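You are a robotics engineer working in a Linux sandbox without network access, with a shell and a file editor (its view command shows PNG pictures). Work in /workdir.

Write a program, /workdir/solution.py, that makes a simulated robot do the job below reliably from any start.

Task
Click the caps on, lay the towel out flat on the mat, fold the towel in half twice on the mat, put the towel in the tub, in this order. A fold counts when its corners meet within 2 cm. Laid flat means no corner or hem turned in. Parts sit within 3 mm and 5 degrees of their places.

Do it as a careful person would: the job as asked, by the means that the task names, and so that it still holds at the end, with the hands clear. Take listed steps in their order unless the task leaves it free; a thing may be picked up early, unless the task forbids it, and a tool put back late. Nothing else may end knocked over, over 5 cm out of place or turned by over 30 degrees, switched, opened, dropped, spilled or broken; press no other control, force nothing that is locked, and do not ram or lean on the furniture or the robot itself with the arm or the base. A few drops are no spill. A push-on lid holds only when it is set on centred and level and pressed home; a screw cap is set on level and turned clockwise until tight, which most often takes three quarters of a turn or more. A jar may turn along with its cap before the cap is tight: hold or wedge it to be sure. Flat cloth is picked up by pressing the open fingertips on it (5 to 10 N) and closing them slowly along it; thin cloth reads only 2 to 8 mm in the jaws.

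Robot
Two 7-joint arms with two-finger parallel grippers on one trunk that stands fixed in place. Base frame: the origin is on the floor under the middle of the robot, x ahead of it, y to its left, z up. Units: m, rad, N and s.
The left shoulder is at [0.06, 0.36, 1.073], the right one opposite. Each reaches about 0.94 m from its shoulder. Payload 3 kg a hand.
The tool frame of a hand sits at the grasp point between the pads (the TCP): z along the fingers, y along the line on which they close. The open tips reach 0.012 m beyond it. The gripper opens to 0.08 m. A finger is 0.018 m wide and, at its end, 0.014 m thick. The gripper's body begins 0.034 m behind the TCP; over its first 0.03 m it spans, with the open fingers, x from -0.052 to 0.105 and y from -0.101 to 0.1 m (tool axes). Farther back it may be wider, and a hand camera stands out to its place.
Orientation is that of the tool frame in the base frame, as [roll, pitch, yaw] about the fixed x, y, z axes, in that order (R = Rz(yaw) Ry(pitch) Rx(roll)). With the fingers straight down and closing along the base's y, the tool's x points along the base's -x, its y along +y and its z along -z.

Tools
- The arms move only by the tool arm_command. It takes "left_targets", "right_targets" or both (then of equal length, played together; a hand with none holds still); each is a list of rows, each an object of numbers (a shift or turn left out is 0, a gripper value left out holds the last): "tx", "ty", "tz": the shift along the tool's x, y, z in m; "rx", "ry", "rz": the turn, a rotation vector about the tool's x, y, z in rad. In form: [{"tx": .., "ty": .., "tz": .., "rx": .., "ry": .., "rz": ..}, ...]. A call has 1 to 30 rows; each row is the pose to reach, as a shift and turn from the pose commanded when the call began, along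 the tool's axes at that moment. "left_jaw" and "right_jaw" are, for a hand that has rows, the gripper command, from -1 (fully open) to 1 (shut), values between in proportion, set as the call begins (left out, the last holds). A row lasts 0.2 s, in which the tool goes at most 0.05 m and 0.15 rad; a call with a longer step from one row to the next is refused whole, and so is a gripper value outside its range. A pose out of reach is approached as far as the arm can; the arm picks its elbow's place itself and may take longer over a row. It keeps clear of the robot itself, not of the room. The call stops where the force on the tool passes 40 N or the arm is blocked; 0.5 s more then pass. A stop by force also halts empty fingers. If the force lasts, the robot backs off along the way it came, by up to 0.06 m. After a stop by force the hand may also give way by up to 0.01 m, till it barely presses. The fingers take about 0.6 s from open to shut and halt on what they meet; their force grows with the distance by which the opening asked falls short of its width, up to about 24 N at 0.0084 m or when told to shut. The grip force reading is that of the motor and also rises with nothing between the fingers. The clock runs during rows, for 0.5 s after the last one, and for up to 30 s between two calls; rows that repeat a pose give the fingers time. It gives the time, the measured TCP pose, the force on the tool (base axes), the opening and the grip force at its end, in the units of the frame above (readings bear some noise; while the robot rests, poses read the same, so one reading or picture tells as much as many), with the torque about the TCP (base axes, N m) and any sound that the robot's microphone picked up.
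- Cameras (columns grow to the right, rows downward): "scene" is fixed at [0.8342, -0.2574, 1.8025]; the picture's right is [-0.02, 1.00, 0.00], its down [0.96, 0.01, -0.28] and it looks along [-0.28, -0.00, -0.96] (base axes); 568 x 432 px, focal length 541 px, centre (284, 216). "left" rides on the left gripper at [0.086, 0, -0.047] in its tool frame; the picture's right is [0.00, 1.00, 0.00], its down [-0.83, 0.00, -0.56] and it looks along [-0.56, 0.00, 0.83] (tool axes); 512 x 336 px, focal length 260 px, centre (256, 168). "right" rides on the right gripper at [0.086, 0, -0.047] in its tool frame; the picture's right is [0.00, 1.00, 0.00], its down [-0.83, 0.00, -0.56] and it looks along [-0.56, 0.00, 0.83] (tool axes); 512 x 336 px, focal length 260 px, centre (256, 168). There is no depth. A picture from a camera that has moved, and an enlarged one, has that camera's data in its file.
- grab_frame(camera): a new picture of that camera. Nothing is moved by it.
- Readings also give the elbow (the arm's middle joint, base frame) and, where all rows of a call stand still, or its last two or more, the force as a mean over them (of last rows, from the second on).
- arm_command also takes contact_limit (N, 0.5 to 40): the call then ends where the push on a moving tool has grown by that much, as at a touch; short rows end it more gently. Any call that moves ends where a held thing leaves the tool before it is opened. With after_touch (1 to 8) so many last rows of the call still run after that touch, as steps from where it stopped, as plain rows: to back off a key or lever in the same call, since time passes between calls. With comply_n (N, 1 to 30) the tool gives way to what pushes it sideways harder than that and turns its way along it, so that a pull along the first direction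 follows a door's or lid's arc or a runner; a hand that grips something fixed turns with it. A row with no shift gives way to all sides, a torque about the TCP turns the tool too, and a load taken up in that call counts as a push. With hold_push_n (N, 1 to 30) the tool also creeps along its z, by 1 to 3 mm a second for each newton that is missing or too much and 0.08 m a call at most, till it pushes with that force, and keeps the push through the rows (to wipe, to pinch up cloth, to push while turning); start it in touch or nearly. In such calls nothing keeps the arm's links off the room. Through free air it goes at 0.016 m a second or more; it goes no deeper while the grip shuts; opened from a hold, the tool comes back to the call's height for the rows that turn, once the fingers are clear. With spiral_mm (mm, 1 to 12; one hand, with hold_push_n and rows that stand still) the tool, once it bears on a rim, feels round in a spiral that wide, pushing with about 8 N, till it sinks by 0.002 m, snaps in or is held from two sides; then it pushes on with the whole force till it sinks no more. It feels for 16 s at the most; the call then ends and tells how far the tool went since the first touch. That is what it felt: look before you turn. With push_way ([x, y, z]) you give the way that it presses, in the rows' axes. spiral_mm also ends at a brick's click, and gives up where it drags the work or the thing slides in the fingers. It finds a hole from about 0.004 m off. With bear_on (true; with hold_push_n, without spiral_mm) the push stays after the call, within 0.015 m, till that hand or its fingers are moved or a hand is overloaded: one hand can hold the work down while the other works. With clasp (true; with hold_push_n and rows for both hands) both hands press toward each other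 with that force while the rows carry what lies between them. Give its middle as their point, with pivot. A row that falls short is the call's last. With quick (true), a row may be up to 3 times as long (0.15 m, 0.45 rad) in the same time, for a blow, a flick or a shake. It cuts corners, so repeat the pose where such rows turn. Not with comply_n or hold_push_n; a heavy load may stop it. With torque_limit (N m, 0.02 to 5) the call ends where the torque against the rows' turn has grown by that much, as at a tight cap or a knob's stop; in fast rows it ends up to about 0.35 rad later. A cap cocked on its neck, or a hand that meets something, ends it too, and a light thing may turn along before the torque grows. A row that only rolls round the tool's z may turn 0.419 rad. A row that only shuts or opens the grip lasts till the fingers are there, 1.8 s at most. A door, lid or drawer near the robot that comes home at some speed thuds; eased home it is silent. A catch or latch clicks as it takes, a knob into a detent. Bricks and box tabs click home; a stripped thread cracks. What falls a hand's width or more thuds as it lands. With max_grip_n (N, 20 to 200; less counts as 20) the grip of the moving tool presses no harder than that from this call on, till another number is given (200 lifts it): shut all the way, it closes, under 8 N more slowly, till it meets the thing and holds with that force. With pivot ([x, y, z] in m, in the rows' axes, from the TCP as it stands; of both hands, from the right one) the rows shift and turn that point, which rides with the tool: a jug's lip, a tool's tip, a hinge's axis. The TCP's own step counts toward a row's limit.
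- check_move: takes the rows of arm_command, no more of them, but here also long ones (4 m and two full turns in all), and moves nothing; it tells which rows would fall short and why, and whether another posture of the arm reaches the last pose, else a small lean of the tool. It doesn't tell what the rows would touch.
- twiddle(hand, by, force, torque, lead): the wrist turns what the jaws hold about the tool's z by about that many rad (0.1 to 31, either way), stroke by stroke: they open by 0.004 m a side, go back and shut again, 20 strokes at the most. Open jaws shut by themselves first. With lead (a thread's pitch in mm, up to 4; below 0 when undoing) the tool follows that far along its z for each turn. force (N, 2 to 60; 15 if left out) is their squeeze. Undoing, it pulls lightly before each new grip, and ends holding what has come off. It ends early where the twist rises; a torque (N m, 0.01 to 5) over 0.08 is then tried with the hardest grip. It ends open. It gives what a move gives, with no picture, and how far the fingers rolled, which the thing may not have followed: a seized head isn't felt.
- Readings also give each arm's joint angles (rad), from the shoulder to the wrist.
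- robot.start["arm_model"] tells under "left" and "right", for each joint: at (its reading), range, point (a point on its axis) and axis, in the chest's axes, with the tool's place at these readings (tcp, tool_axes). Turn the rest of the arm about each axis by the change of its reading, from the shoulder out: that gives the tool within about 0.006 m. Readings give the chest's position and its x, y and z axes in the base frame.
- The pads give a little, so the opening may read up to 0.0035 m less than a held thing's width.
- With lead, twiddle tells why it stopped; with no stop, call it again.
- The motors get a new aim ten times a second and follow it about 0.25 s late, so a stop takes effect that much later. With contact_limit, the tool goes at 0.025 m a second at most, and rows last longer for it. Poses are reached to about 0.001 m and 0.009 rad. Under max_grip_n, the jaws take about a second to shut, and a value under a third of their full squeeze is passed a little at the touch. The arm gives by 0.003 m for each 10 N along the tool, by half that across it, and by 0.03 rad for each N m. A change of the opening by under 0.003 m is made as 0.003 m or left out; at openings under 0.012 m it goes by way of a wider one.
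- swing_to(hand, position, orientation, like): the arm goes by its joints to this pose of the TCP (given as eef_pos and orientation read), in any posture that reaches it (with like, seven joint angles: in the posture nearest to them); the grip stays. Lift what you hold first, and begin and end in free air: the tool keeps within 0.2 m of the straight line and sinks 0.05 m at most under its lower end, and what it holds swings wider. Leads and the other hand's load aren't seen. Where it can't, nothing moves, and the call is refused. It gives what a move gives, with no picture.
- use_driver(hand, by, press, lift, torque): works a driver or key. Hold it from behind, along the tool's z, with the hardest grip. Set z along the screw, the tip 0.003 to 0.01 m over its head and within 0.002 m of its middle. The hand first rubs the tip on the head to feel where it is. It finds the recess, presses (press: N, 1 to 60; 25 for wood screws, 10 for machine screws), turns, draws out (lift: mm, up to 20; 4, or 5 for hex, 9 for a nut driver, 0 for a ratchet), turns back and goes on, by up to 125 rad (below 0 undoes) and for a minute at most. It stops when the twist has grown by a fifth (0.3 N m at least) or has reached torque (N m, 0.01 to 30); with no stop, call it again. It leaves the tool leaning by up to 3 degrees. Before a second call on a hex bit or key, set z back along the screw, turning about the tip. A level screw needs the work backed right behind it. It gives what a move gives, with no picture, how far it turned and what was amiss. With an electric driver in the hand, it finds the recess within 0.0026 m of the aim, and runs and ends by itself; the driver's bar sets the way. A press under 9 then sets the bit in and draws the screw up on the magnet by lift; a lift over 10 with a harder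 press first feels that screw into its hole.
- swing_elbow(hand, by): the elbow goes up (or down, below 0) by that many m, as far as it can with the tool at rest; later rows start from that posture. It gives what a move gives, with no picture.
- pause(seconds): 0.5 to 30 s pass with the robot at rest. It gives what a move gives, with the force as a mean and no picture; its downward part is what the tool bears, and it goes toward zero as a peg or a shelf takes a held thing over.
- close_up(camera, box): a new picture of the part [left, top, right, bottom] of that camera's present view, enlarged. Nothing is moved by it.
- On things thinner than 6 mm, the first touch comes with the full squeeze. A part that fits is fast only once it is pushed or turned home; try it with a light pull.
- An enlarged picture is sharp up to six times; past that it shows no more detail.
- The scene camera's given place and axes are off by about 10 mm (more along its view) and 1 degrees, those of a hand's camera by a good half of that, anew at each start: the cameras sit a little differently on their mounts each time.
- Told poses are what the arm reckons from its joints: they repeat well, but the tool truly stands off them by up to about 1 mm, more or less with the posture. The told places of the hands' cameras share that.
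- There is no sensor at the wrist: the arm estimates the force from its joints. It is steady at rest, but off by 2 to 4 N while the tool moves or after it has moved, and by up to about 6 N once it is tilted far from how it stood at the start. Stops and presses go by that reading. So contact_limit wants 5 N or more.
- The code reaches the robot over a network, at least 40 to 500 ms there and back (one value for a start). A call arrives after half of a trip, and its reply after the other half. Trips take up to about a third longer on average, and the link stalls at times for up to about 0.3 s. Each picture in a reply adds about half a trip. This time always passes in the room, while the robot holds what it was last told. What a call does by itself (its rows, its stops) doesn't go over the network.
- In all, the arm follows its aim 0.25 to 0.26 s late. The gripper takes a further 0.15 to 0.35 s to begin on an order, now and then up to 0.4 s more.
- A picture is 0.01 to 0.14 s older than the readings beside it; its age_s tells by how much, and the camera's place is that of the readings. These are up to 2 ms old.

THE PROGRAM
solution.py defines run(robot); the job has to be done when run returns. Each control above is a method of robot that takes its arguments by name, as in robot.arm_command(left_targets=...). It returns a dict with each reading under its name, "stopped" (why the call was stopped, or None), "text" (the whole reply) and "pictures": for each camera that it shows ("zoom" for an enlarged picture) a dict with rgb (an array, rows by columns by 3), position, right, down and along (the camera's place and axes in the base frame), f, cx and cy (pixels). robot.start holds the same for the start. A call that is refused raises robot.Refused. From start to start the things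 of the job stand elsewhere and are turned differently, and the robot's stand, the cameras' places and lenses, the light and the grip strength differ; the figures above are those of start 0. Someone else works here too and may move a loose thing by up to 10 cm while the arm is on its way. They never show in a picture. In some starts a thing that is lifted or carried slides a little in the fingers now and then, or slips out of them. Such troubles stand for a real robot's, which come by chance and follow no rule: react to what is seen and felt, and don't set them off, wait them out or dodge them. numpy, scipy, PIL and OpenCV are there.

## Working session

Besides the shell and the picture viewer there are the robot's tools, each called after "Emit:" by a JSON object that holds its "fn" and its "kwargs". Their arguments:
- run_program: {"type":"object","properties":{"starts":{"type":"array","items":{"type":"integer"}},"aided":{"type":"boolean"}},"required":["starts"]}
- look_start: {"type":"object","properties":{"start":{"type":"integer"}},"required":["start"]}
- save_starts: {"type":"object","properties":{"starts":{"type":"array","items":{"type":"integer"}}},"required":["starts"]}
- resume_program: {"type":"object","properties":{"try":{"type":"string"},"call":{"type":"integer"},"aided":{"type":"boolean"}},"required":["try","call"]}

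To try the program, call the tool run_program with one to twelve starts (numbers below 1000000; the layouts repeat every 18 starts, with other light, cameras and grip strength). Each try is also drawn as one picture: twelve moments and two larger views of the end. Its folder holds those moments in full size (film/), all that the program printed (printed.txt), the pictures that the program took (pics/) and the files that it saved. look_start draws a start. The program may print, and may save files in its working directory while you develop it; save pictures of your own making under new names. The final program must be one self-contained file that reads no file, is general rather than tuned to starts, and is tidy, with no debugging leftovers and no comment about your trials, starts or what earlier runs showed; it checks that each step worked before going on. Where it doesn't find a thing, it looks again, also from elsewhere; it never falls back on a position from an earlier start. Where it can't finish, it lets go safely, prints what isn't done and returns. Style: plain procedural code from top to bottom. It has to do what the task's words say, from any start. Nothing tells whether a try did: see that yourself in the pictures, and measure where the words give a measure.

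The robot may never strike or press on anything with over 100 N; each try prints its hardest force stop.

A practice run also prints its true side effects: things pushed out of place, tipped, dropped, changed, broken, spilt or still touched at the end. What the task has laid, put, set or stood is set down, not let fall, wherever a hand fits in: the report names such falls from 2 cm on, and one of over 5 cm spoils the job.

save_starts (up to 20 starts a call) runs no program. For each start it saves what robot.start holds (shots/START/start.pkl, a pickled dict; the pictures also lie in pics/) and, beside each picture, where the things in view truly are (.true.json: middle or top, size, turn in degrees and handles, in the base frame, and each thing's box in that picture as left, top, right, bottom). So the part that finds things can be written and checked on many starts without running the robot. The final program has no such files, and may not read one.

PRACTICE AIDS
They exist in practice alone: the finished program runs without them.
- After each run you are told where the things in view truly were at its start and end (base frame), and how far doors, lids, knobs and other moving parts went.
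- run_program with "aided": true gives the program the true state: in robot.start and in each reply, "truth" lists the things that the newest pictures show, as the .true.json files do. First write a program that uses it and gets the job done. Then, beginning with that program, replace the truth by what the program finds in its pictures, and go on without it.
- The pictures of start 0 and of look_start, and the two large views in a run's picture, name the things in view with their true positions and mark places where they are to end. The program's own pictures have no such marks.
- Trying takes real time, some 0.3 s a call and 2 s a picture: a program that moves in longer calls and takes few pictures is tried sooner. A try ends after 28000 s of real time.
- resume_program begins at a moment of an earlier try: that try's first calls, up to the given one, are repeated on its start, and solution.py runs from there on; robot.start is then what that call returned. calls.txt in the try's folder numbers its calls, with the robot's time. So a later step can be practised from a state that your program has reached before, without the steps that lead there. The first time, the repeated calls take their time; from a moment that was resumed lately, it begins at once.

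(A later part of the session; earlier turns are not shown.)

```bash
cd /workdir; sed -n 400,800p src/c_cloth.py
```

```text
    say('stroke', *['%s y%.1f l%.1f g%d s%d F%s' % (side[0], g.pose[3], np.linalg.norm(g.pose[4:]), 1000 * g.gap, 1000 * np.linalg.norm(g.shift), np.round(W.now[side + '_contact_force'])) for side, g in grips.items()])
    if spreading:
        tips = {side: grip.pose + grip.shift + grip.out for side, grip in spreading.items()}
        move({side: raised(pose_of(side), 0.025) for side in spreading})
        move({side: raised(pose, 0.025) for side, pose in tips.items()}, gaps=dict.fromkeys(tips, 0.014), rest=2)
        bear_down(tips, depth)
        set_jaws(tips, 0.036)
    move({side: raised(pose_of(side), 0.05) for side in grips})
    return True


def unroll(corner, sides, beyond):
    """Press on the cloth over a tip that is turned under, or `beyond` it, and draw it inward; tells whether a hand could."""
    xy, shift = corner.xy + (max(corner.tucked, 0.014) + beyond) * corner.inward, (2 * corner.tucked + 0.012) * corner.inward
    snap('unroll', W.view, None, [corner.xy, xy]); say('unroll', corner.tucked)
    for side in sides:
        park(OTHER[side])
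        if stroke({side: presses_at(side, xy, shift)}, 0.0015):
            return True
    return False


def turn_out(corner, sides):
    """Set the fingertips down behind a tip that lies turned over on top and open them; tells whether a hand could."""
    snap('turnout', W.view, None, [corner.xy]); say('turnout', corner.tucked)
    for side in sides:
        park(OTHER[side])
        poses = low_poses(side, corner.xy + (corner.tucked + 0.026) * corner.inward, corner.inward, (0.0, 0.3, -0.3), 0.08)
        plan = plan_hands({side: [SimpleNamespace(pose=pose, gap=0.014) for pose in poses]}, [None], lambda *_: {})
        if plan:
            go_above(*plan[:2])
            bear_down({side: plan[0][side].pose}, 0.001)
            set_jaws([side], 0.08, 4, max_grip_n=20)
            show('swept', side)
            move({side: raised(pose_of(side), 0.05)})
            return True
    return False


def put_down(sides):
    """Lower what hands hold onto the mat and let go of it."""
    places = {side: W.mat + [-0.05, 0.03 - 0.11 * INWARD[side]] for side in sides}
    high = {side: raised(pose_of(side), max(0.86 - pose_of(side)[2], 0.0)) for side in sides}
    move({side: [pose, *(within_reach(side, pose_at(places[side], z, pose[3])) for z in (pose[2], 0.79))]
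          for side, pose in high.items()})
    move({side: raised(pose_of(side), -0.032) for side in sides}, step=0.005, contact_limit=6)
    let_go(*sides)


def carry(ways, **options):
    """Move hands that hold the towel; if that fails, put down what they still hold. Tells whether it worked."""
    start = {side: pose_of(side) for side in ways}
    for _ in range(3):          # fingertips that still bear on the bench may stop the call at once
        stopped = move(ways, **options)
        if not stopped or any(np.linalg.norm(pose_of(side)[:3] - start[side][:3]) > 0.012 for side in ways):
            break
    if not stopped and all(map(holds_cloth, ways)):
        return True
    say('CARRY FAILED', W.now['stopped'])
    put_down(list(ways))
    W.towel = W.mat
    return False


def laying(first, last, length):
    """Points (xy, z, part of the way) on which a hand draws cloth that hangs by a length out on the bench."""
    return [(first + gone * (last - first), TOUCH + 0.008 + left * length, 1 - left)
            for gone, left in ((0.0, 1.0), (0.38, 0.7), (0.64, 0.35), (0.88, 0.05), (1.0, 0.0))]


# ---------------------------------------------------------------- spreading the towel

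def lane():
    """How far to the left of the mat's middle the towel lies clear of the manifold and within the left hand's reach."""
    middle, yaw, _ = W.things["manifold"]
    edge = middle[1] + 0.075 * abs(np.sin(yaw)) + 0.02 * abs(np.cos(yaw))
    beyond = np.linalg.norm(W.mat + [0.13, 0.145] - SHOULDER["left"][:2]) - 0.85
    return float(np.clip(max(edge + 0.008 + TOWEL_SIDE / 2 - W.mat[1], beyond), 0.0, 0.033))


def one_hand_way(side, grip, first, last):
    """From a grip up till the towel hangs over `first` (to the fifth pose), and down onto the bench toward `last`."""
    pose, turn = grip.pose, wrap(heading(last - first) - heading(-grip.corner.inward))
    yaw = in_yaw_range(side, last, pose[3] + turn)
    steps = [(pose[:2] + 0.03 * unit(W.towel - pose[:2]), 0.82, pose[3]), (W.towel, 1.0, (pose[3] + yaw) / 2),
             (W.towel, 1.16, yaw), (first, 1.16, yaw)] + [(xy, z, yaw) for xy, z, _ in laying(first, last, 0.38)]
    return [pose] + [holding_pose(side, *step) for step in steps]


def hang_by_one(corners, keep, grips_of):
    """Hang the towel from the first corner that can be had and draw it out; the left hand may `keep` its hold."""
    lines = W.mat + [((-0.14, -0.09), (0.12, 0.27)), ((-0.12, -0.02), (0.13, 0.33)), ((-0.02, -0.03), (0.12, 0.38)),
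                     ((0.12, 0.28), (-0.14, -0.07))]
    for corner, side in itertools.product(corners, SIDES):
        park(OTHER[side])
        grips = sorted(grips_of(side, corner)[:6], key=lambda grip: np.cos(grip.pose[3] - heading(corner.inward)) < 0)
        for line, grip in itertools.product(lines, grips):
            way = one_hand_way(side, grip, *line)
            if way_room({side: way}, {side: posture(side, grip.pose)[0][0]}) > 0.001:
                snap('one', W.view, None, [corner.xy])
                if not pinch(side, grip):
                    break
                if carry({side: way[1:5]}, rest=3) and carry({side: way[5:]}, step=0.035):
                    W.towel, W.head = line.mean(0), line[1]
                    if not keep or side == "right" or line[1, 1] < line[0, 1]:
                        let_go(side)
                return


def two_hand_ways(grips, style, span=None):
    """From two grips up till the towel hangs between the hands (to the fifth pose), and down onto the mat."""
    left, right = (grips[side].pose[:2] for side in SIDES)
    angle, middle, ways = wrap(heading(left - right) - np.pi / 2), (left + right) / 2, {}
    first, last = (W.mat + [x, style.y] for x in style.x)
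    top, span = TOUCH + style.length + 0.04, span or np.linalg.norm(left - right) + style.slack
    for side, grip in grips.items():
        out, squared = -INWARD[side], grip.pose[3] - angle
        hanging = squared + wrap(np.pi / 2 - squared, np.pi)
        hung, turn = hanging, style.back * (squared - hanging)
        if style.turned:        # a hem hangs straight where the corner's tip points the way that it is drawn
            twist = heading(grip.corner.inward) - grip.pose[3]
            hung += wrap(heading(first - last) - twist + wrap(twist, np.pi / 2) - hanging)
            turn = INWARD[side] * np.sign(first[0] - last[0]) * np.pi / 4
        steps = [(middle, 0.81, 0.0, 0), *((middle + part * (W.mat + [0.0, style.y] - middle), z, part, 1)
                                           for part, z in ((0.33, 0.95), (0.67, top), (1.0, top + 0.01)))]
        steps = [(xy + out * (np.linalg.norm(left - right) / 2 - style.slack) * toward(np.pi / 2 + angle * (1 - part)), z,
                  grip.pose[3] + part * (hanging - grip.pose[3]), (0, -out * style.lean * leaning))
                 for xy, z, part, leaning in steps]
        steps += [(xy + [0, out * (span - style.turned * (0.019 - 0.012 * part ** 3)) / 2], z, hung + part ** 3 * turn, (0, -out * style.lean * (1 - part)))
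                  for xy, z, part in [(first, top, 0.0)] + laying(first, last, style.length)]
        if style.turned and last[0] > first[0]:       # a step back rolls the hem out from under the towel
            xy, z, yaw, lean = steps[-1]
            steps.append((xy - [0.028, 0.0], z, yaw, lean))
        ways[side] = [grip.pose] + [holding_pose(side, *step) for step in steps]
    return ways


def doubling_styles(length):
    """Ways to draw the towel onto the mat when it hangs doubled, by some length."""
    return [SimpleNamespace(x=x, y=y, lean=lean, turned=False, back=0, length=length, slack=0.0)
            for x, y in (((-0.1, 0.14), 0.08), ((-0.12, 0.11), 0.07), ((-0.12, 0.12), 0.1), ((-0.12, 0.11), 0.05))
            for lean in (0.0, 0.45)]


def hem_styles(far):
    """Ways to draw the towel onto the mat when it hangs by its far or near hem, first those that keep the same face up."""
    away, back = [(-0.19, 0.13), (-0.2, 0.12), (-0.17, 0.125)], [(0.165, -0.155), (0.18, -0.138), (0.13, -0.165)]
    same, flipped = (away, back) if far else (back, away)
    return [SimpleNamespace(x=x, y=lane(), lean=lean, turned=turned, back=back, length=0.265, slack=0.01)
            for xs, turned, back in ((same, True, 1), (flipped, False, -1)) for x in xs for lean in (0.0, 0.45)]


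def apart(poses):
    return np.linalg.norm(poses["left"][:3] - poses["right"][:3])


def stretch(length):
    """Draw the hands apart until the cloth between them, of about that length, is taut."""
    for limit in (5, 6, 7):
        here = {side: pose_of(side) for side in SIDES}
        if apart(here) < length - 0.027:
            more = (length - apart(here)) * unit(here["left"][:2] - here["right"][:2])
            move({side: here[side] - pose_at(INWARD[side] * more / 2, 0.0) for side in SIDES}, step=0.004, contact_limit=limit)


def hem_pairs(outline, corners, rather_far=False):
    """The best pairs of corners (for the left and the right hand) at the ends of a hem."""
    pairs = []
    for a, b in itertools.product([held_corner(outline)] if holds_cloth("left") else corners, corners):
        span, angle = np.linalg.norm(a.xy - b.xy), abs(wrap(heading(a.xy - b.xy) - np.pi / 2))
        off = (outline - b.xy) @ left_of(unit(a.xy - b.xy))
        bulge, blunt = min(off.max(), -off.min()), max(a.angle, 1.7) + max(b.angle, 1.7) - 3.4
        if 0.2 + 0.04 * holds_cloth("left") < span < 0.315 and bulge < 0.03 and blunt < 0.9 and angle < 2.0:
            far = off.mean() > 0
            merit = a.square + b.square - 30 * max(abs(span - 0.288) - 0.012, 0.0) - 30 * bulge - blunt - 0.25 * angle
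            pairs.append(SimpleNamespace(left=a, right=b, far=far, merit=merit + 0.8 * (far == rather_far and angle < 0.8)))
    return sorted(pairs, key=lambda pair: -pair.merit)[:3]


def held_corner(outline):
    held = pose_of("left")[:2]
    inward = unit(outline.mean(0) - held)
    return SimpleNamespace(xy=held - BITE * inward, inward=inward, angle=1.0, square=0.5)


def beside_corner(outline, corner):
    """Grips for the right hand on the far hem beside a corner: hung from there, the upper layer ends in a free corner."""
    along = unit(corner.inward - left_of(corner.inward))
    for reach, inset in itertools.product((0.075, 0.065, 0.055), (0.02, 0.026)):
        xy = corner.xy + reach * along + inset * left_of(along)
        if min(cv2.pointPolygonTest(np.float32(outline), tuple(xy + way * 0.032 * along), True) for way in (-1, 1)) > 0.007:
            return hem_grips("right", xy, along)
    return []


def hang_by_two(options, styles, length=None):
    """Hang the towel from one of each hand's grips and draw it down onto the mat; tells whether the hands could try.

    Between two corners it is first stretched to their `length`. If it comes to lie doubled, the left hand keeps its hold.
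    """
    if holds_cloth("left"):
        pose = pose_of("left")
        options["left"] = [SimpleNamespace(pose=pose, corner=SimpleNamespace(inward=toward(pose[3] + W.twist["left"])))]
    plan = plan_hands(options, styles, two_hand_ways)
    say('pair', [len(o) for o in options.values()], plan and ([g.pose[3] for g in plan[0].values()], plan[1]['right'], plan[2]))
    if plan is None:
        return False
    grips, tucks, style = plan
    snap('two', W.view, None, [g.pose[:2] for g in grips.values()])
    park("right")
    if not ((holds_cloth("left") or pinch("left", grips["left"])) and pinch("right", grips["right"], tucks["right"])):
        return True
    W.towel, W.leading = W.mat + [0.0, style.y], int(style.x[1] > 0)
    if not carry({side: way[1:5] for side, way in two_hand_ways(grips, style).items()}):
        return True
    if length and all(W.at_tip.values()):
        stretch(length)
    span, options = apart({side: pose_of(side) for side in SIDES}) - 0.002, []
    say('hang %.3f' % span)
    for style in [style] + styles:
        ways = {side: [pose_of(side)] + way[5:] for side, way in two_hand_ways(grips, style, span).items()}
        options.append((min(way_room(ways, {side: joints_of(side) for side in SIDES}), 0.001), ways))
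        if options[-1][0] == 0.001:
            break
    space, ways = max(options, key=lambda option: option[0])
    if space < 0.001 or len(options) > 1: say('lay', space, style)
    if carry({side: way[1] for side, way in ways.items()}, rest=3) and carry({side: way[2:] for side, way in ways.items()}, step=0.03):
        let_go(*(SIDES if style.back else ["right"]))
    return True


def hang_by_hem(pair):
    options = {"left": [] if holds_cloth("left") else grips_at("left", pair.left), "right": grips_at("right", pair.right)}
    return hang_by_two(options, hem_styles(pair.far), 0.3)


def named(frame):
    """The corners of an oblong, as {side: (near, far)}."""
    near_right, far_right, far_left, near_left = np.roll(frame, -np.argmin(frame.sum(1)), 0)
    return {"left": np.array([near_left, far_left]), "right": np.array([near_right, far_right])}


def draw_apart(outline, left, right, inward, spare):
    """Flatten the two corners of a diagonal between spreading fingertips and draw them apart until it is taut.

    A corner whose tip might turn under is drawn inward by its entry in `inward`, and the other one the further out.
    Otherwise the diagonal is brought toward the mat's middle, by its slack and by `spare` more.
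    """
    line, options = unit(left - right), {}
    slack = max(DIAGONAL - np.linalg.norm(left - right), 0.0) / 2 + 0.002
    centring = np.clip((W.mat + [-0.01, lane()] - (left + right) / 2) @ line, -slack - spare, slack + spare)
    if max(inward):
        centring = (slack + max(inward)) * (1 if inward[1] > inward[0] else -1)
    for side, corner, out in (("left", left, line), ("right", right, -line)):
        tip, shift = outline[np.argmin(np.linalg.norm(outline - corner - 0.03 * out, axis=1))], centring * line + slack * out
        options[side] = spreads_at(side, tip - 0.036 * out, shift, 0.018 * out) + presses_at(side, tip - 0.05 * out, shift)
    return stroke(options, 0.0015)


def missing_tip(outline, corner):
    """How much is missing of the tip that an outline should have near a corner of its frame."""
    distances = np.linalg.norm(outline - corner, axis=1)
    if distances.min() < 0.025 and any(tip.angle < 1.94 and np.linalg.norm(tip.xy - corner) < 0.045 for tip in corners_of(outline)):
        return 0.0
    first, second = (line_through(outline[(distances.argmin() + way * np.arange(12, 45)) % len(outline)]) for way in (1, -1))
    if distances.min() > 0.012 or abs(first[1] @ second[1]) > 0.4:
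        return distances.min()
    return min(np.linalg.norm(outline - crossing(first, second), axis=1).min(), distances.min() + 0.008)


def flatness(outline):
    """An outline's frame and cover, and how far its sides, corners and hems are from those of the flat towel."""
    ends = named(frame_of(outline))
    frame = np.stack([ends[side] for side in SIDES])
    sides = np.concatenate([np.linalg.norm(np.diff(frame, axis=axis), axis=-1).ravel() for axis in (0, 1)])
    ring = np.float32(frame.reshape(4, 2)[[0, 1, 3, 2]])
    say('SEEN %.3f' % cover_of(outline), (sides * 1000).round(), np.round([1000 * missing_tip(outline, c) for c in frame.reshape(4, 2)]), 'bow %.1f' % (1000 * max(abs(cv2.pointPolygonTest(ring, point, True)) for point in outline[::4].tolist())), 'off %d' % (1000 * abs(frame - W.mat).max()))
    return SimpleNamespace(frame=frame, cover=cover_of(outline), off=abs(frame - W.mat).max(),
                           sides=abs(sides - TOWEL_SIDE - 0.003).max(),
                           tips=np.array([[missing_tip(outline, corner) for corner in row] for row in frame]),
                           hems=max(abs(cv2.pointPolygonTest(ring, point, True)) for point in outline[::4].tolist()))


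def smooth_out(outline):
    """Draw the diagonals of a spread towel taut in turn while that helps; returns its outline and whether it lies flat."""
    flaws, k, mends = [], None, 0
    while True:
        seen = flatness(outline)
        if seen.cover < 0.8 or seen.sides > (0.065 if mends else 0.045) or seen.tips.max() > 0.08 or seen.off > 0.22:
            return outline, False
        if seen.tips.max() > (0.008 if len(flaws) > 1 else 0.012):
            tip = seen.frame.reshape(4, 2)[seen.tips.argmax()]
            corner = SimpleNamespace(xy=outline[np.linalg.norm(outline - tip, axis=1).argmin()],
                                     inward=unit(seen.frame.mean((0, 1)) - tip), tucked=seen.tips.max())
            sides = SIDES if tip[1] > W.mat[1] else SIDES[::-1]
            if mends > 4 or not (turn_out(corner, sides) if mends == 3 else unroll(corner, sides, 0.012 * (1 - mends % 2))):
                return outline, False
            outline, flaws, k, mends = see_towel(), [np.inf] * min(len(flaws), 2), None, mends + 1
            continue
        snap('flat', W.view, outline, seen.frame.reshape(-1, 2))
        doubt = 0.6 + 0.2 * max(len(flaws), 2)      # a size that no stroke changes may be an error of the cameras
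        flaws.append(max((1.02 - seen.cover) / 0.03 / doubt, seen.sides / 0.011 / doubt, seen.tips.max() / 0.008,
                         seen.hems / 0.01, (seen.off - 0.174) / 0.01))
        if len(flaws) > 2 and flaws[-1] < 1:
            return outline, True
        if len(flaws) > 7 or (len(flaws) > 3 and flaws[-1] > min(flaws[:-2]) - 0.1):
            return outline, False
        inward = np.where(seen.tips > 0.008, 2 * seen.tips, 0.0)
        if len(flaws) < 3:
            inward[:, W.leading] = np.maximum(inward[:, W.leading], 0.007)
        lefts, rights = seen.frame
        k = int(np.argmin(np.linalg.norm(lefts - rights[::-1], axis=1))) if k is None else 1 - k
        if not draw_apart(outline, lefts[k], rights[1 - k], (inward[0, k], inward[1, 1 - k]), 0.018 * (seen.off > 0.178)):
            return outline, False
        outline = see_towel()


def next_hang(outline, last):
    """With one corner of the towel in the left hand, take the next step toward a hem; returns its name, or None."""
    corners, held = corners_of(outline), pose_of("left")[:2]
    pairs, tail = hem_pairs(outline, corners), max(corners, key=lambda corner: np.linalg.norm(corner.xy - held))
    say('tail', np.linalg.norm(tail.xy - held), tail.square, cover_of(outline), len(pairs))
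    if last == "tips":      # two corners lie on each other: the upper one is pushed back
        apexes = ({"right": presses_at("right", pair.right.xy + 0.025 * pair.right.inward, 0.065 * pair.right.inward)}
                  for pair in pairs)
        snap('apex', W.view, outline)
        return "bared" if any(stroke(options, -0.0005) for options in apexes) else None
    if any(hang_by_hem(pair) for pair in pairs if last != "one" or (pair.right.square > 0.3 and cover_of(outline) > 0.55)):
        return "hem"
    if last != "one" or np.linalg.norm(tail.xy - held) < 0.335:
        return None
    ends = [tail] if tail.square > 0.1 else [SimpleNamespace(xy=end.xy - end.tucked * end.inward, inward=end.inward)
                                             for end in tucked_corners(outline) if np.linalg.norm(end.xy - tail.xy) < 0.04]
    if any(hang_by_two({"right": beside_corner(outline, end)}, doubling_styles(0.2)) for end in ends[:1]):
        return "aslant"
    return "tips" if hang_by_two({"right": grips_at("right", tail)}, doubling_styles(0.235), 0.41) else None


def likely_corners(outline, last):
    """The outline's points, first those likeliest to be corners of the towel itself, and whether one may be a clean corner.

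    That is the far end of a towel drawn out by one hand. In a heap it is a square corner without wrinkles.
    """
    corners = corners_of(outline)
    if last == "one":
        return sorted(corners, key=lambda corner: -np.sqrt(corner.square) - 20 * np.linalg.norm(corner.xy - W.head)), True
    if not any(corner.square > 0.3 and is_smooth(corner.xy, 0.04) for corner in corners):
        for tucked in tucked_corners(outline)[:1]:
            return sorted(corners, key=lambda corner: np.linalg.norm(corner.xy - tucked.xy)), False
    return sorted(corners, key=lambda corner: 0.2 * abs(corner.angle - 1.57) - np.sqrt(corner.square)
                  - 0.5 * is_smooth(corner.xy, 0.04) - 4 * np.linalg.norm(corner.xy - W.towel)), True


def spread_towel(last):
    """Lay the towel out flat on the mat; returns its corners.

    Hung by one corner and drawn out, it ends in the opposite one. Hung from there too and laid down doubled, it shows
    a third corner, and so it can be hung by a hem. `last` names the way in which it was last hung.
    """
    strays = holds = hems = widest = 0
    while W.now["t"] < W.deadline:
        outline = see_towel()
        if holds_cloth("left"):
            step, holds = next_hang(outline, last) if holds < 5 else None, holds + 1
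            if step is None:
                snap('letgo', W.view, outline)
                let_go("left")
            last, strays = step or last, strays + (step is None)
            say('did', step)
            continue
        outline, flat = smooth_out(outline)
        if flat:
            own('FLAT')
            return named(frame_of(outline))
        cover = cover_of(outline)
        holds, hems, widest = 0, hems + (1 if cover > widest + 0.03 else 2), max(widest, cover)
        pairs = hem_pairs(outline, corners_of(outline), last == "hem" and cover < 0.88 and not W.leading)
        if cover > 0.55 and hems < 7 and any(map(hang_by_hem, pairs)):
            last = "hem"
        else:
            hang_by_one(*likely_corners(outline, last), top_grips if strays % 3 == 2 else grips_at)
            last, hems, widest = "one", 0, 0
        say('did', last)
    raise Unfinished("the towel could not be laid out flat")


def shake_out():
    """Undo folds: hang the towel from its uppermost layer, near the corner where the hems lie."""
    outline = see_towel()
    if cover_of(outline) < 0.62:
        hang_by_one(sorted(corners_of(outline), key=lambda corner: corner.xy.sum()), False, top_grips)
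```

```bash
cd /workdir; cat src/a_base.py
```

```text
"""Click the port caps on, lay the towel flat on the mat, fold it twice and put it in the tub.

A hand's pose is [x, y, z, yaw, lean_x, lean_y]: the TCP, the turn about the vertical (0: closing
along y, camera on the robot's side) and how far the fingers lean toward +x and +y (rad).
"""
import itertools
from types import SimpleNamespace

import cv2
import numpy as np
from scipy.optimize import least_squares
from scipy.spatial.transform import Rotation

TABLE = 0.74
MAT_TOP = 0.741
MAT_SIDE = 0.36
TIP = 0.012                     # the fingertips reach this far beyond the TCP
SIDES = ("left", "right")
OTHER = {"left": "right", "right": "left"}
INWARD = {"left": -1, "right": 1}
CHEST = np.array([0.0, 0.0, 1.073])
SHOULDER = {side: CHEST + [0.06, -0.36 * INWARD[side], 0.0] for side in SIDES}
FINGERS_DOWN = np.diag([-1.0, 1.0, -1.0])

# The bench around the mat's middle, as boxes (x from, x to, y from, y to, top).
BENCH = np.array([
    [-2.0, 2.0, -1.0, -0.395, 3.0],         # wall
    [-0.35, 1.0, 0.555, 1.5, 0.88],         # side counter
    [-0.15, 0.6, 0.585, 1.5, 0.96],         # things on the counter
    [0.05, 0.6, 0.61, 1.5, 1.22],           # press
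    [0.33, 0.7, -0.21, 0.21, 1.01],         # leaflet
    [0.22, 0.27, -0.165, -0.115, 0.815],    # filter bell
    [0.22, 0.29, -0.09, 0.06, 0.78],        # filter base
    [0.245, 0.265, -0.025, -0.005, 0.867],  # its stem
    [0.22, 0.25, 0.085, 0.115, 0.79],       # new screen
    [0.235, 0.265, 0.145, 0.175, 0.79],     # burnt screen
    [0.26, 0.30, 0.20, 0.24, 0.751],        # screen retainer
    [0.135, 0.225, -0.33, -0.21, 0.77],     # scrap tray
])

W = SimpleNamespace()           # the robot, its last readings and what has been found so far


class Unfinished(Exception):
    """A step could not be done."""


# ---------------------------------------------------------------- geometry

def unit(v):
    v = np.asarray(v, float)
    return v / max(np.linalg.norm(v), 1e-9)


def heading(v):
    return float(np.arctan2(v[1], v[0]))


def toward(angle):
    return np.array([np.cos(angle), np.sin(angle)])


def left_of(v):
    return np.array([-v[1], v[0]])


def wrap(angle, period=2 * np.pi):
    return (angle + period / 2) % period - period / 2


def pose_at(xy, z, yaw=0.0, lean=(0.0, 0.0)):
    return np.array([xy[0], xy[1], z, yaw, lean[0], lean[1]], float)


def raised(pose, by):
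    return pose + [0, 0, by, 0, 0, 0]


def axes_of(pose):
    """The tool's axes at a pose, or at each of several."""
    pose = np.asarray(pose)
    lean = Rotation.from_rotvec(pose[..., [5, 4, 3]] * [1, -1, 0])
    return (lean * Rotation.from_rotvec(pose[..., 3:4] * [0, 0, 1])).as_matrix() @ FINGERS_DOWN


# ---------------------------------------------------------------- room for the arms

def arm_frames(side, joints):
    """For rows of joint angles: a point on each joint's axis, the axes, the TCP and the tool's axes."""
    model = W.robot.start["arm_model"][side]
    turn, shift = np.tile(np.eye(3), (len(joints), 1, 1)), np.tile(CHEST, (len(joints), 1))
    points, axes = [], []
    for angle, point, axis in zip((joints - model["at"]).T, model["point"], model["axis"]):
        points.append(turn @ point + shift)
        axes.append(turn @ axis)
        cross = np.cross(np.eye(3), axis)
        angle = angle[:, None, None]
        turn = turn @ (np.eye(3) + np.sin(angle) * cross + (1 - np.cos(angle)) * (cross @ cross))
        shift = points[-1] - turn @ point
    return (np.stack(points, 1), np.stack(axes, 1), turn @ model["tcp"] + shift,
            turn @ np.transpose(model["tool_axes"]))


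def posture(side, poses, tuck=0.0):
    """Joint angles for poses, with the elbow up and `tuck` m inward, and how far each falls short."""
    poses = np.atleast_2d(poses)
    wanted, limits = axes_of(poses), np.array(W.robot.start["arm_model"][side]["range"])
    out = poses[:, :2] - 0.207 * wanted[:, :2, 2] - SHOULDER[side][:2]
    bearing = np.arctan2(out[:, 1], out[:, 0])
    inward = INWARD[side] * np.c_[-np.sin(bearing), np.cos(bearing), 0 * bearing]
    joints = np.tile([8 * tuck, 0.4, -8 * tuck, 2.0, 0.0, 0.8, 0.0], (len(poses), 1))
    joints[:, 0] += INWARD[side] * bearing
    joints[:, 6] += INWARD[side] * (bearing - poses[:, 3])
    easy = np.diag([0, 0, 0.002, 0, 0.004, 0, 0])
    for _ in range(16):
        points, axes, tcp, tool = arm_frames(side, joints)
        miss = np.c_[poses[:, :3] - tcp, 0.15 * np.cross(tool, wanted, axis=1).sum(2)]
        elbow = np.cross(axes, points[:, 3:4] - points) @ inward[..., None] * (np.arange(7) < 3)[:, None]
        slopes = np.concatenate([np.cross(axes, tcp[:, None] - points), 0.3 * axes, 0.06 * elbow,
                                 np.broadcast_to(easy, (len(poses), 7, 7))], 2)
        errors = np.c_[miss, 0.06 * (tuck - ((points[:, 3] - SHOULDER[side]) * inward).sum(1)), -joints @ easy]
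        change = np.linalg.solve(slopes @ slopes.transpose(0, 2, 1) + 2e-5 * np.eye(7), slopes @ errors[..., None])[..., 0]
        joints = joints + change / np.maximum(1, abs(change).max(1, keepdims=True) / 0.4)
        joints = np.clip(joints, limits[:, 0] + [0.1, 0.1, 0.1, 0.55, 0.1, 0.1, 0.1], limits[:, 1] - 0.06)
    return joints, np.linalg.norm(miss, axis=1)


def followed(side, joints, start, end):
    """The postures that the arm passes on a straight way, and how far it falls short at the end."""
    limits = np.array(W.robot.start["arm_model"][side]["range"])
    steps = 2 + int(np.linalg.norm(end[:3] - start[:3]) / 0.02 + np.linalg.norm(end[3:] - start[3:]) / 0.1)
    poses, path = np.linspace(start, end, steps), []
    for position, wanted in zip(poses[:, :3], axes_of(poses)):
        for _ in range(3):
            points, axes, tcp, tool = (part[0] for part in arm_frames(side, joints[None]))
            miss = np.r_[position - tcp, 0.5 * np.cross(tool, wanted, axis=0).sum(1)]
            free = (joints > limits[:, 0]) & (joints < limits[:, 1])
            slopes = np.c_[np.cross(axes, tcp - points), axes] * np.where(free, 1, 0.1)[:, None]
            change = slopes @ np.linalg.solve(slopes.T @ slopes + 1e-4 * np.eye(6), miss)
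            joints = np.clip(joints + change * np.where(free, 1, 0.1), limits[:, 0], limits[:, 1])
        path.append(joints)
    return np.array(path), float(np.linalg.norm(miss * [1, 1, 1, 0.2, 0.2, 0.2]))


def hand_balls(gap):
    """Balls (x, y, z, radius) in tool axes that cover the hand; the last six are the fingers."""
    balls = [(x, y, z, 0.008) for x in (-0.018, 0.018) for y in np.linspace(-0.093, 0.093, 11)
             for z in (-0.042, -0.09)]
    balls += [(-0.044, y, z, 0.008) for y in (-0.01, 0.01) for z in (-0.046, -0.07)]
    balls += [(0.09, 0, -0.054, 0.02), (0.055, 0, -0.068, 0.012), (0, 0, -0.13, 0.048)]
    balls += [(0, way * (gap / 2 + out), z, 0.009) for way in (-1, 1)
              for out, z in ((0.006, 0.002), (0.008, -0.012), (0.016, -0.027))]
    return np.array(balls)


def arm_balls(side, joints, gap):
    """For rows of joint angles, the centres and radii of balls that cover the links and the hand."""
    points, axes, tcp, tool = arm_frames(side, joints)
    elbow, wrist, forearm, along = points[:, 3], points[:, 5], INWARD[side] * axes[:, 4], tool[..., 2]
    across = -INWARD[side] * np.cross(along, tcp - wrist) / 0.088
    links = [(tcp - 0.207 * along, 0.05), (tcp - 0.257 * along, 0.048), (wrist, 0.06),
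             (wrist + 0.075 * across, 0.055), (wrist - 0.12 * forearm + 0.07 * across, 0.04),
             (wrist - 0.24 * forearm, 0.065), (elbow + 0.065 * axes[:, 3], 0.065),
             (elbow - 0.065 * axes[:, 3], 0.065)]
    hand = hand_balls(gap)
    centres = np.concatenate([np.stack([centre for centre, _ in links], 1),
                              tcp[:, None] + hand[:, :3] @ tool.transpose(0, 2, 1)], 1)
    return centres, np.r_[[radius + 0.01 for _, radius in links], hand[:, 3]]


def box_gap(centres, radii, boxes):
    """For each set of balls, the least distance to boxes that stand up from the floor."""
    p = centres[..., None, :]
    d = np.stack([np.maximum(boxes[:, 0] - p[..., 0], p[..., 0] - boxes[:, 1]),
                  np.maximum(boxes[:, 2] - p[..., 1], p[..., 1] - boxes[:, 3]),
                  p[..., 2] - boxes[:, 4]], -1)
    outside = np.linalg.norm(np.maximum(d, 0), axis=-1) + np.minimum(d.max(-1), 0)
    return (outside - radii[:, None]).min((-1, -2))


def clearance(side, joints, gap=0.0, things=None):
    """For rows of joint angles, the arm's least distance from the bench and the things on it."""
    centres, radii = arm_balls(side, joints, gap)
    gaps = [box_gap(centres - [*W.mat, 0], radii, BENCH), (centres[..., 2] - radii)[:, :-6].min(1) - TABLE + 0.004]
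    for middle, yaw, boxes in W.things.values() if things is None else things:
        turn = Rotation.from_rotvec([0, 0, yaw]).as_matrix()
        gaps.append(box_gap((centres - [*middle, 0]) @ turn, radii, boxes))
    return np.min(gaps, 0)


def room(side, poses, gap=0.0, things=None, tuck=0.0):
    """The clearance at each pose; below zero also where the pose is out of reach."""
    joints, miss = posture(side, poses, tuck)
    return np.where(miss < 0.001, clearance(side, joints, gap, things), -0.01 - miss)


def room_between(joints):
    """The least distance between the two arms, for rows of joint angles ({side: rows})."""
    (a, a_radii), (b, b_radii) = (arm_balls(side, np.atleast_2d(joints[side]), 0.05) for side in SIDES)
    return (np.linalg.norm(a[:, :, None] - b[:, None], axis=-1) - a_radii[:, None] - b_radii).min((1, 2))


def way_room(ways, starts):
    """The least room that the arms have on their ways ({side: poses}) from postures ({side: joints})."""
    paths, space = {side: joints_of(side) for side in SIDES}, 0.012
    for side, way in ways.items():
        path = [starts[side][None]]
        for start, end in zip(way, way[1:]):
            leg, miss = followed(side, path[-1][-1], start, end)
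            path.append(leg[np.linspace(0, len(leg) - 1, 7, dtype=int)[1:]])
            space = min(space, 0.012 - 3 * max(miss - 0.002, 0))
        paths[side] = np.vstack(path)
        space = min(space, clearance(side, paths[side], 0.03).min())
    return min(space, room_between(paths).min())


def within_reach(side, pose):
    """The pose, leaned away from the shoulder or toward it as far as is needed to reach it."""
    distance = np.linalg.norm(pose[:3] - SHOULDER[side])
    if 0.37 < distance < 0.55:
        return pose
    out = unit(pose[:2] - SHOULDER[side][:2]) * (1.2 if distance > 0.5 else -0.5)
    leaned = pose + np.outer(np.linspace(0, 1, 25), [0, 0, 0, 0, *out])
    return leaned[np.maximum(posture(side, leaned)[1], 0.0008).argmin()]


# ---------------------------------------------------------------- motion

def call(control, **arguments):
    reply = getattr(W.robot, control)(**arguments)
    W.now.update(reply)
    W.snaps += "snap" in reply.get("heard", "")
    return reply


def measured(side):
    axes = Rotation.from_euler("xyz", W.now[side + "_orientation"]).as_matrix()
    return np.array(W.now[side + "_eef_pos"]), axes


def joints_of(side):
    return np.array(W.now[side + "_joint angles"])


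def pose_of(side):
    position, axes = measured(side)
    lean = unit(axes[:2, 2]) * np.arccos(np.clip(-axes[2, 2], -1, 1))
    upright = axes_of(pose_at((0, 0), 0, 0, lean)) @ FINGERS_DOWN
    yaw = heading(-(upright.T @ axes)[:, 0])
    guess = heading(position - SHOULDER[side]) - INWARD[side] * joints_of(side)[6]
    return np.array([*position, guess + wrap(yaw - guess), *lean])


def opening(side):
    return W.now[side + "_finger_gap"]


def jaw_value(gap):
    return float(np.clip(1 - gap / 0.04, -1, 1))


def row_to(origin, pose):
    position, axes = origin
    shift = axes.T @ (pose[:3] - position)
    turn = Rotation.from_matrix(axes.T @ axes_of(pose)).as_rotvec()
    return dict(zip(("tx", "ty", "tz", "rx", "ry", "rz"), map(float, (*shift, *turn))))


def move(ways, step=0.045, gaps=None, rest=0, **options):
    """Take hands through their poses together ({side: poses}); returns why it stopped, if it did."""
    ways = {side: np.vstack([pose_of(side), poses]) for side, poses in ways.items()}
    legs = np.diff(np.stack(list(ways.values())), axis=1)
    cost = np.maximum(np.linalg.norm(legs[..., :3], axis=-1) / step,
                      np.linalg.norm(legs[..., 3:], axis=-1) / 0.13).max(0) + 1e-6
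    knots = np.r_[0, np.cumsum(cost)]
    times = np.linspace(0, knots[-1], int(np.ceil(knots[-1])) + 1)[1:]
    times = np.r_[times, [knots[-1]] * rest]
    paths = {side: np.stack([np.interp(times, knots, column) for column in way.T], 1)
             for side, way in ways.items()}
    origins = {side: measured(side) for side in ways}
    options.update({side + "_jaw": jaw_value(gap) for side, gap in (gaps or {}).items()})
    for first in range(0, len(times), 30):
        part = {side: path[first:first + 30] for side, path in paths.items()}
        rows = {side + "_targets": [row_to(origins[side], pose) for pose in part[side]] for side in ways}
        stopped = call("arm_command", **rows, **options)["stopped"]
        if stopped:
            return stopped
        origins = {side: (part[side][-1, :3], axes_of(part[side][-1])) for side in ways}
    return None


def stand(sides, rows=1, gap=None, **options):
    """Keep hands where they are for some rows, with a new opening if one is given."""
    for side in sides:
        options[side + "_targets"] = [{"tz": 0.0}] * rows
        if gap is not None:
            options[side + "_jaw"] = jaw_value(gap)
    return call("arm_command", **options)


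def swing(side, pose, joints):
    """Take a hand to a pose by its joints, so that the arm ends in a known posture; if need be, a little further out first."""
    for out in (0.0, 0.04, 0.08):
        aim = within_reach(side, pose + pose_at((out, 0.0), 0.0)) if out else pose
        angles = Rotation.from_matrix(axes_of(aim)).as_euler("xyz")
        try:
            call("swing_to", hand=side, position=aim[:3].tolist(), orientation=angles.tolist(), like=joints.tolist())
        except W.robot.Refused as e:
            say('REFUSED', out, e)
            continue
        if not out:
            return
        break
    move({side: pose})


def travel(side, goal, gap=None, height=0.90, tuck=0.0, above=0.0):
    """Take a hand to a pose, or to a point `above` it, by a way that is clear of the room and the other arm."""
    here, hover, ways = pose_of(side), raised(goal, above), []
    arrived = followed(side, posture(side, goal, tuck)[0][0], goal, hover)[0][-1]
    for lift, inset in ((0, 0), (0, 0.05), (0.03, 0.05), (0.03, 0.1), (0.08, 0.1), (0.15, 0.15)):
        ends, legs, short = [], [], 0.0
        for pose, joints in ((here, joints_of(side)), (hover, arrived)):
            end = pose.copy()
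            if end[2] < height + lift + 0.03 * bool(inset):
                end[:3] = *(end[:2] + inset * unit(W.mat + [-0.05, 0] - end[:2])), max(end[2], height + lift)
                end = within_reach(side, end)
            leg, miss = followed(side, joints, pose, end)
            ends, legs, short = ends + [end], legs + [leg], max(short, miss - 0.002)
        path = np.vstack([legs[0][1:], np.linspace(legs[0][-1], legs[1][-1], 16), legs[1][:0:-1]])
        crossing = slice(len(legs[0]), len(legs[0]) + 14)
        space = min(clearance(side, path[crossing], 0.06).min(), clearance(side, path).min() + 0.012, 0.012,
                    room_between({side: path, OTHER[side]: joints_of(OTHER[side])}).min() + 0.02) - 3 * short
        ways.append((space, ends, legs[1][-1]))
        if space == 0.012:
            break
    space, ends, joints = max(ways, key=lambda way: way[0])
    if space < 0.008: say('tight way', space)
    if np.linalg.norm(ends[0] - here) > 0.005:
        move({side: ends[0]})
    swing(side, ends[1], joints)
    if gap is not None or np.linalg.norm(ends[1] - hover) > 0.001:
        move({side: hover}, gaps=None if gap is None else {side: gap})


def parking(side):
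    """A pose from which the arm hides nothing on the mat and leaves the other arm its room."""
    if side == "left":
        return pose_at((0.38, W.mat[1] + 0.56), 1.08, -np.pi / 2)
    return pose_at((0.44, min(W.mat[1] - 0.22, -0.37)), 1.02)


def holds_cloth(side):
    return 0.0011 < opening(side) < 0.022


def park(*sides):
    """Take hands out of the way, unless they hold the towel."""
    for side in sides:
        if not holds_cloth(side) and np.linalg.norm(pose_of(side)[:3] - parking(side)[:3]) > 0.01:
            travel(side, parking(side))


# ---------------------------------------------------------------- cameras

def colour_cast(rgb):
    """The tint that a camera gives to the grey things which fill most of its view."""
    pixels = cv2.blur(rgb.astype(np.float32), (5, 5))[::4, ::4].reshape(-1, 3)
    pixels = pixels[(pixels.min(1) > 50) & (pixels.max(1) < 245)]
    tints, cast = pixels / pixels.mean(1, keepdims=True), np.ones(3, np.float32)
    for spread in (0.16, 0.08, 0.04):
        grey = abs(tints - cast).max(1) < spread
        if grey.sum() > 100:
            cast = np.median(tints[grey], 0)
    return cast


def corrected(picture, camera, error=None):
    """A picture with its camera's true place, from the error of the mount (turn, shift)."""
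    error = W.error[camera] if error is None else error
    axes = np.stack([picture["right"], picture["down"], picture["along"]], 1)
    return SimpleNamespace(rgb=picture["rgb"], told=picture, camera=camera, f=picture["f"],
                           centre=np.array([picture["cx"], picture["cy"]]) - 0.5,
                           eye=picture["position"] + axes @ error[3:],
                           axes=axes @ cv2.Rodrigues(np.array(error[:3], float))[0])


def look(camera):
    return corrected(call("grab_frame", camera=camera)["pictures"][camera], camera)


def expected_view(side, position, axes):
    """The camera of a hand whose tool is at this position, with these axes."""
    start = W.robot.start
    view = corrected(start["pictures"][side], side)
    turn = axes @ Rotation.from_euler("xyz", start[side + "_orientation"]).as_matrix().T
    view.eye, view.axes = position + turn @ (view.eye - start[side + "_eef_pos"]), turn @ view.axes
    return view


def close_look(camera, points, margin):
    """An enlarged picture of the part of a hand camera's view that holds the points."""
    view = expected_view(camera, *measured(camera))
    pixels, size = project(view, points), np.array(view.rgb.shape[1::-1])
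    low = np.clip(pixels.min(0) - margin, 0, size - 40)
    high = np.clip(pixels.max(0) + margin, low + 40, size)
    reply = call("close_up", camera=camera, box=[int(v) for v in (*low, *high)])
    return corrected(reply["pictures"]["zoom"], camera)


def project(view, points):
    local = (np.asarray(points, float) - view.eye) @ view.axes
    return view.centre + view.f * local[..., :2] / np.maximum(local[..., 2:], 1e-3)


def on_plane(view, pixels, z):
    flat = (np.asarray(pixels, float) - view.centre) / view.f
    rays = np.concatenate([flat, np.ones_like(flat[..., :1])], -1) @ view.axes.T
    return view.eye[:2] + rays[..., :2] * (z - view.eye[2]) / np.minimum(rays[..., 2:], -1e-3)


def from_above(view, image, corner, size, z, cell):
    """An image of the view laid onto the plane at z: rows run along x, columns along y."""
    x, y = np.meshgrid(*(corner[i] + np.arange(0, size[i], cell) for i in (0, 1)), indexing="ij")
    pixels = project(view, np.stack([x, y, np.full_like(x, z)], -1)).astype(np.float32)
    return cv2.remap(image, pixels[..., 0], pixels[..., 1], cv2.INTER_LINEAR)


def channels(view):
    smooth = cv2.GaussianBlur(view.rgb.astype(np.float32), (0, 0), 0.7) / W.cast[view.camera]
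    return smooth[..., 0], smooth[..., 1], smooth[..., 2]


def contours_of(mask, least=0):
    found = cv2.findContours(mask.astype(np.uint8), cv2.RETR_EXTERNAL, cv2.CHAIN_APPROX_NONE)[0]
    return sorted((c[:, 0] for c in found if cv2.contourArea(c) > least), key=cv2.contourArea, reverse=True)


def looking(side, target, yaw, distance, slant):
    """The pose from which the hand's camera sees a point, looking `slant` off the vertical."""
    pose = pose_at(target, 0, yaw, (slant - 0.597) * toward(yaw))
    sight = np.r_[np.sin(slant) * toward(yaw), -np.cos(slant)]
    pose[:3] = np.r_[target[:2], TABLE] - distance * sight - axes_of(pose) @ [0.086, 0, -0.047]
    return within_reach(side, pose)


# ---------------------------------------------------------------- the mat, and the cameras' true places

def greenness(view):
    r, g, b = channels(view)
    return np.where(g > 0.93 * b, (g - r) / (g + r + 10), 0).astype(np.float32)


def rough_mat(views):
    """The middle of the square that holds the most green, or None."""
    corner, cell = np.array([0.1, -1.0]), 0.004
    green = np.max([from_above(view, greenness(view), corner, (1.0, 1.6), MAT_TOP, cell) > 0.16
                    for view in views], 0)
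    cover = cv2.blur(green.astype(np.float32), (int(MAT_SIDE / cell),) * 2, borderType=cv2.BORDER_CONSTANT)
    if cover.max() < 0.4:
        return None
    return corner + cell * np.argwhere(cover > cover.max() - 0.01).mean(0)


def mat_edge(view):
    """Pixels on the outline of the mat."""
    r, g, _ = channels(view)
    excess = (g - r) * cv2.dilate(np.uint8(greenness(view) > 0.16), np.ones((5, 5)))
    plateau = cv2.dilate(cv2.blur(excess, (3, 3)), np.ones((9, 9)))
    outline = contours_of(cv2.resize(excess - 0.5 * plateau, None, fx=2, fy=2) > 0)[0][::6] / 2 - 0.25
    inside = (outline > 2).all(1) & (outline < np.array(view.rgb.shape[1::-1]) - 3).all(1)
    return outline[inside]


def fit_cameras(views):
    """Fit the mat's place, the hand cameras' mounts and the blur of edges to the mat's outline."""
    edges = [(SIDES.index(view.camera), view.told, mat_edge(view)) for view in views]

    def misfit(x):
        parts = [x[2:3] / 0.002, x[3:15] / np.tile([0.02] * 3 + [0.01] * 3, 2) * 0.3]
        for index, told, pixels in edges:
            view = corrected(told, SIDES[index], x[3 + 6 * index:9 + 6 * index])
            points = on_plane(view, pixels, MAT_TOP)
            local = (points - x[:2]) @ np.array([toward(x[2]), left_of(toward(x[2]))]).T
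            distance = np.hypot(np.linalg.norm(points - view.eye[:2], axis=1), view.eye[2] - MAT_TOP)
            parts.append((abs(local).max(1) - MAT_SIDE / 2) * view.f / distance + 100 * x[15])
        return np.concatenate(parts)

    x = np.r_[W.mat, 0, W.error["left"], W.error["right"], 0.005]
    for scale in (10, 3, 1, 0.5):
        x = least_squares(misfit, x, loss="cauchy", f_scale=scale, x_scale=0.01, max_nfev=25).x
    W.mat, W.error["left"], W.error["right"] = x[:2], x[3:9], x[9:15]
    return np.mean(abs(misfit(x)) < 1)


def find_mat():
    views = [corrected(W.robot.start["pictures"][name], name) for name in W.error]
    W.mat = rough_mat(views)
    if W.mat is None:
        move({side: pose_at((0.42, SHOULDER[side][1] * 0.9), 1.12) for side in SIDES})
        W.mat = rough_mat([look(name) for name in W.error])
    if W.mat is None:
        raise Unfinished("the mat was not found")
    sights = {"left": [((-0.05, 0.06), -1.5, 0.40), ((-0.08, 0.08), -0.8, 0.36), ((-0.13, 0.14), 0.3, 0.2)],
              "right": [((-0.05, -0.03), 0.0, 0.42), ((-0.10, 0.02), 1.2, 0.30), ((-0.12, -0.13), -1.2, 0.2)]}
    views = []
    for side in SIDES:
        park(OTHER[side])
        for offset, yaw, distance in sights[side]:
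            travel(side, looking(side, W.mat + offset, yaw, distance, 0.5))
            views.append(look(side))
    if fit_cameras(views) < 0.5:
        raise Unfinished("the mat's outline does not fit the pictures")


def begin(robot):
    W.robot, W.now, W.things, W.twist, W.snaps = robot, dict(robot.start), {}, {}, 0
    W.mat, W.done, W.leading, W.at_tip = None, 0, 0, {}
    W.error = {name: np.zeros(6) for name in ("scene", *SIDES)}
    W.cast = {name: colour_cast(robot.start["pictures"][name]["rgb"]) for name in W.error}
```

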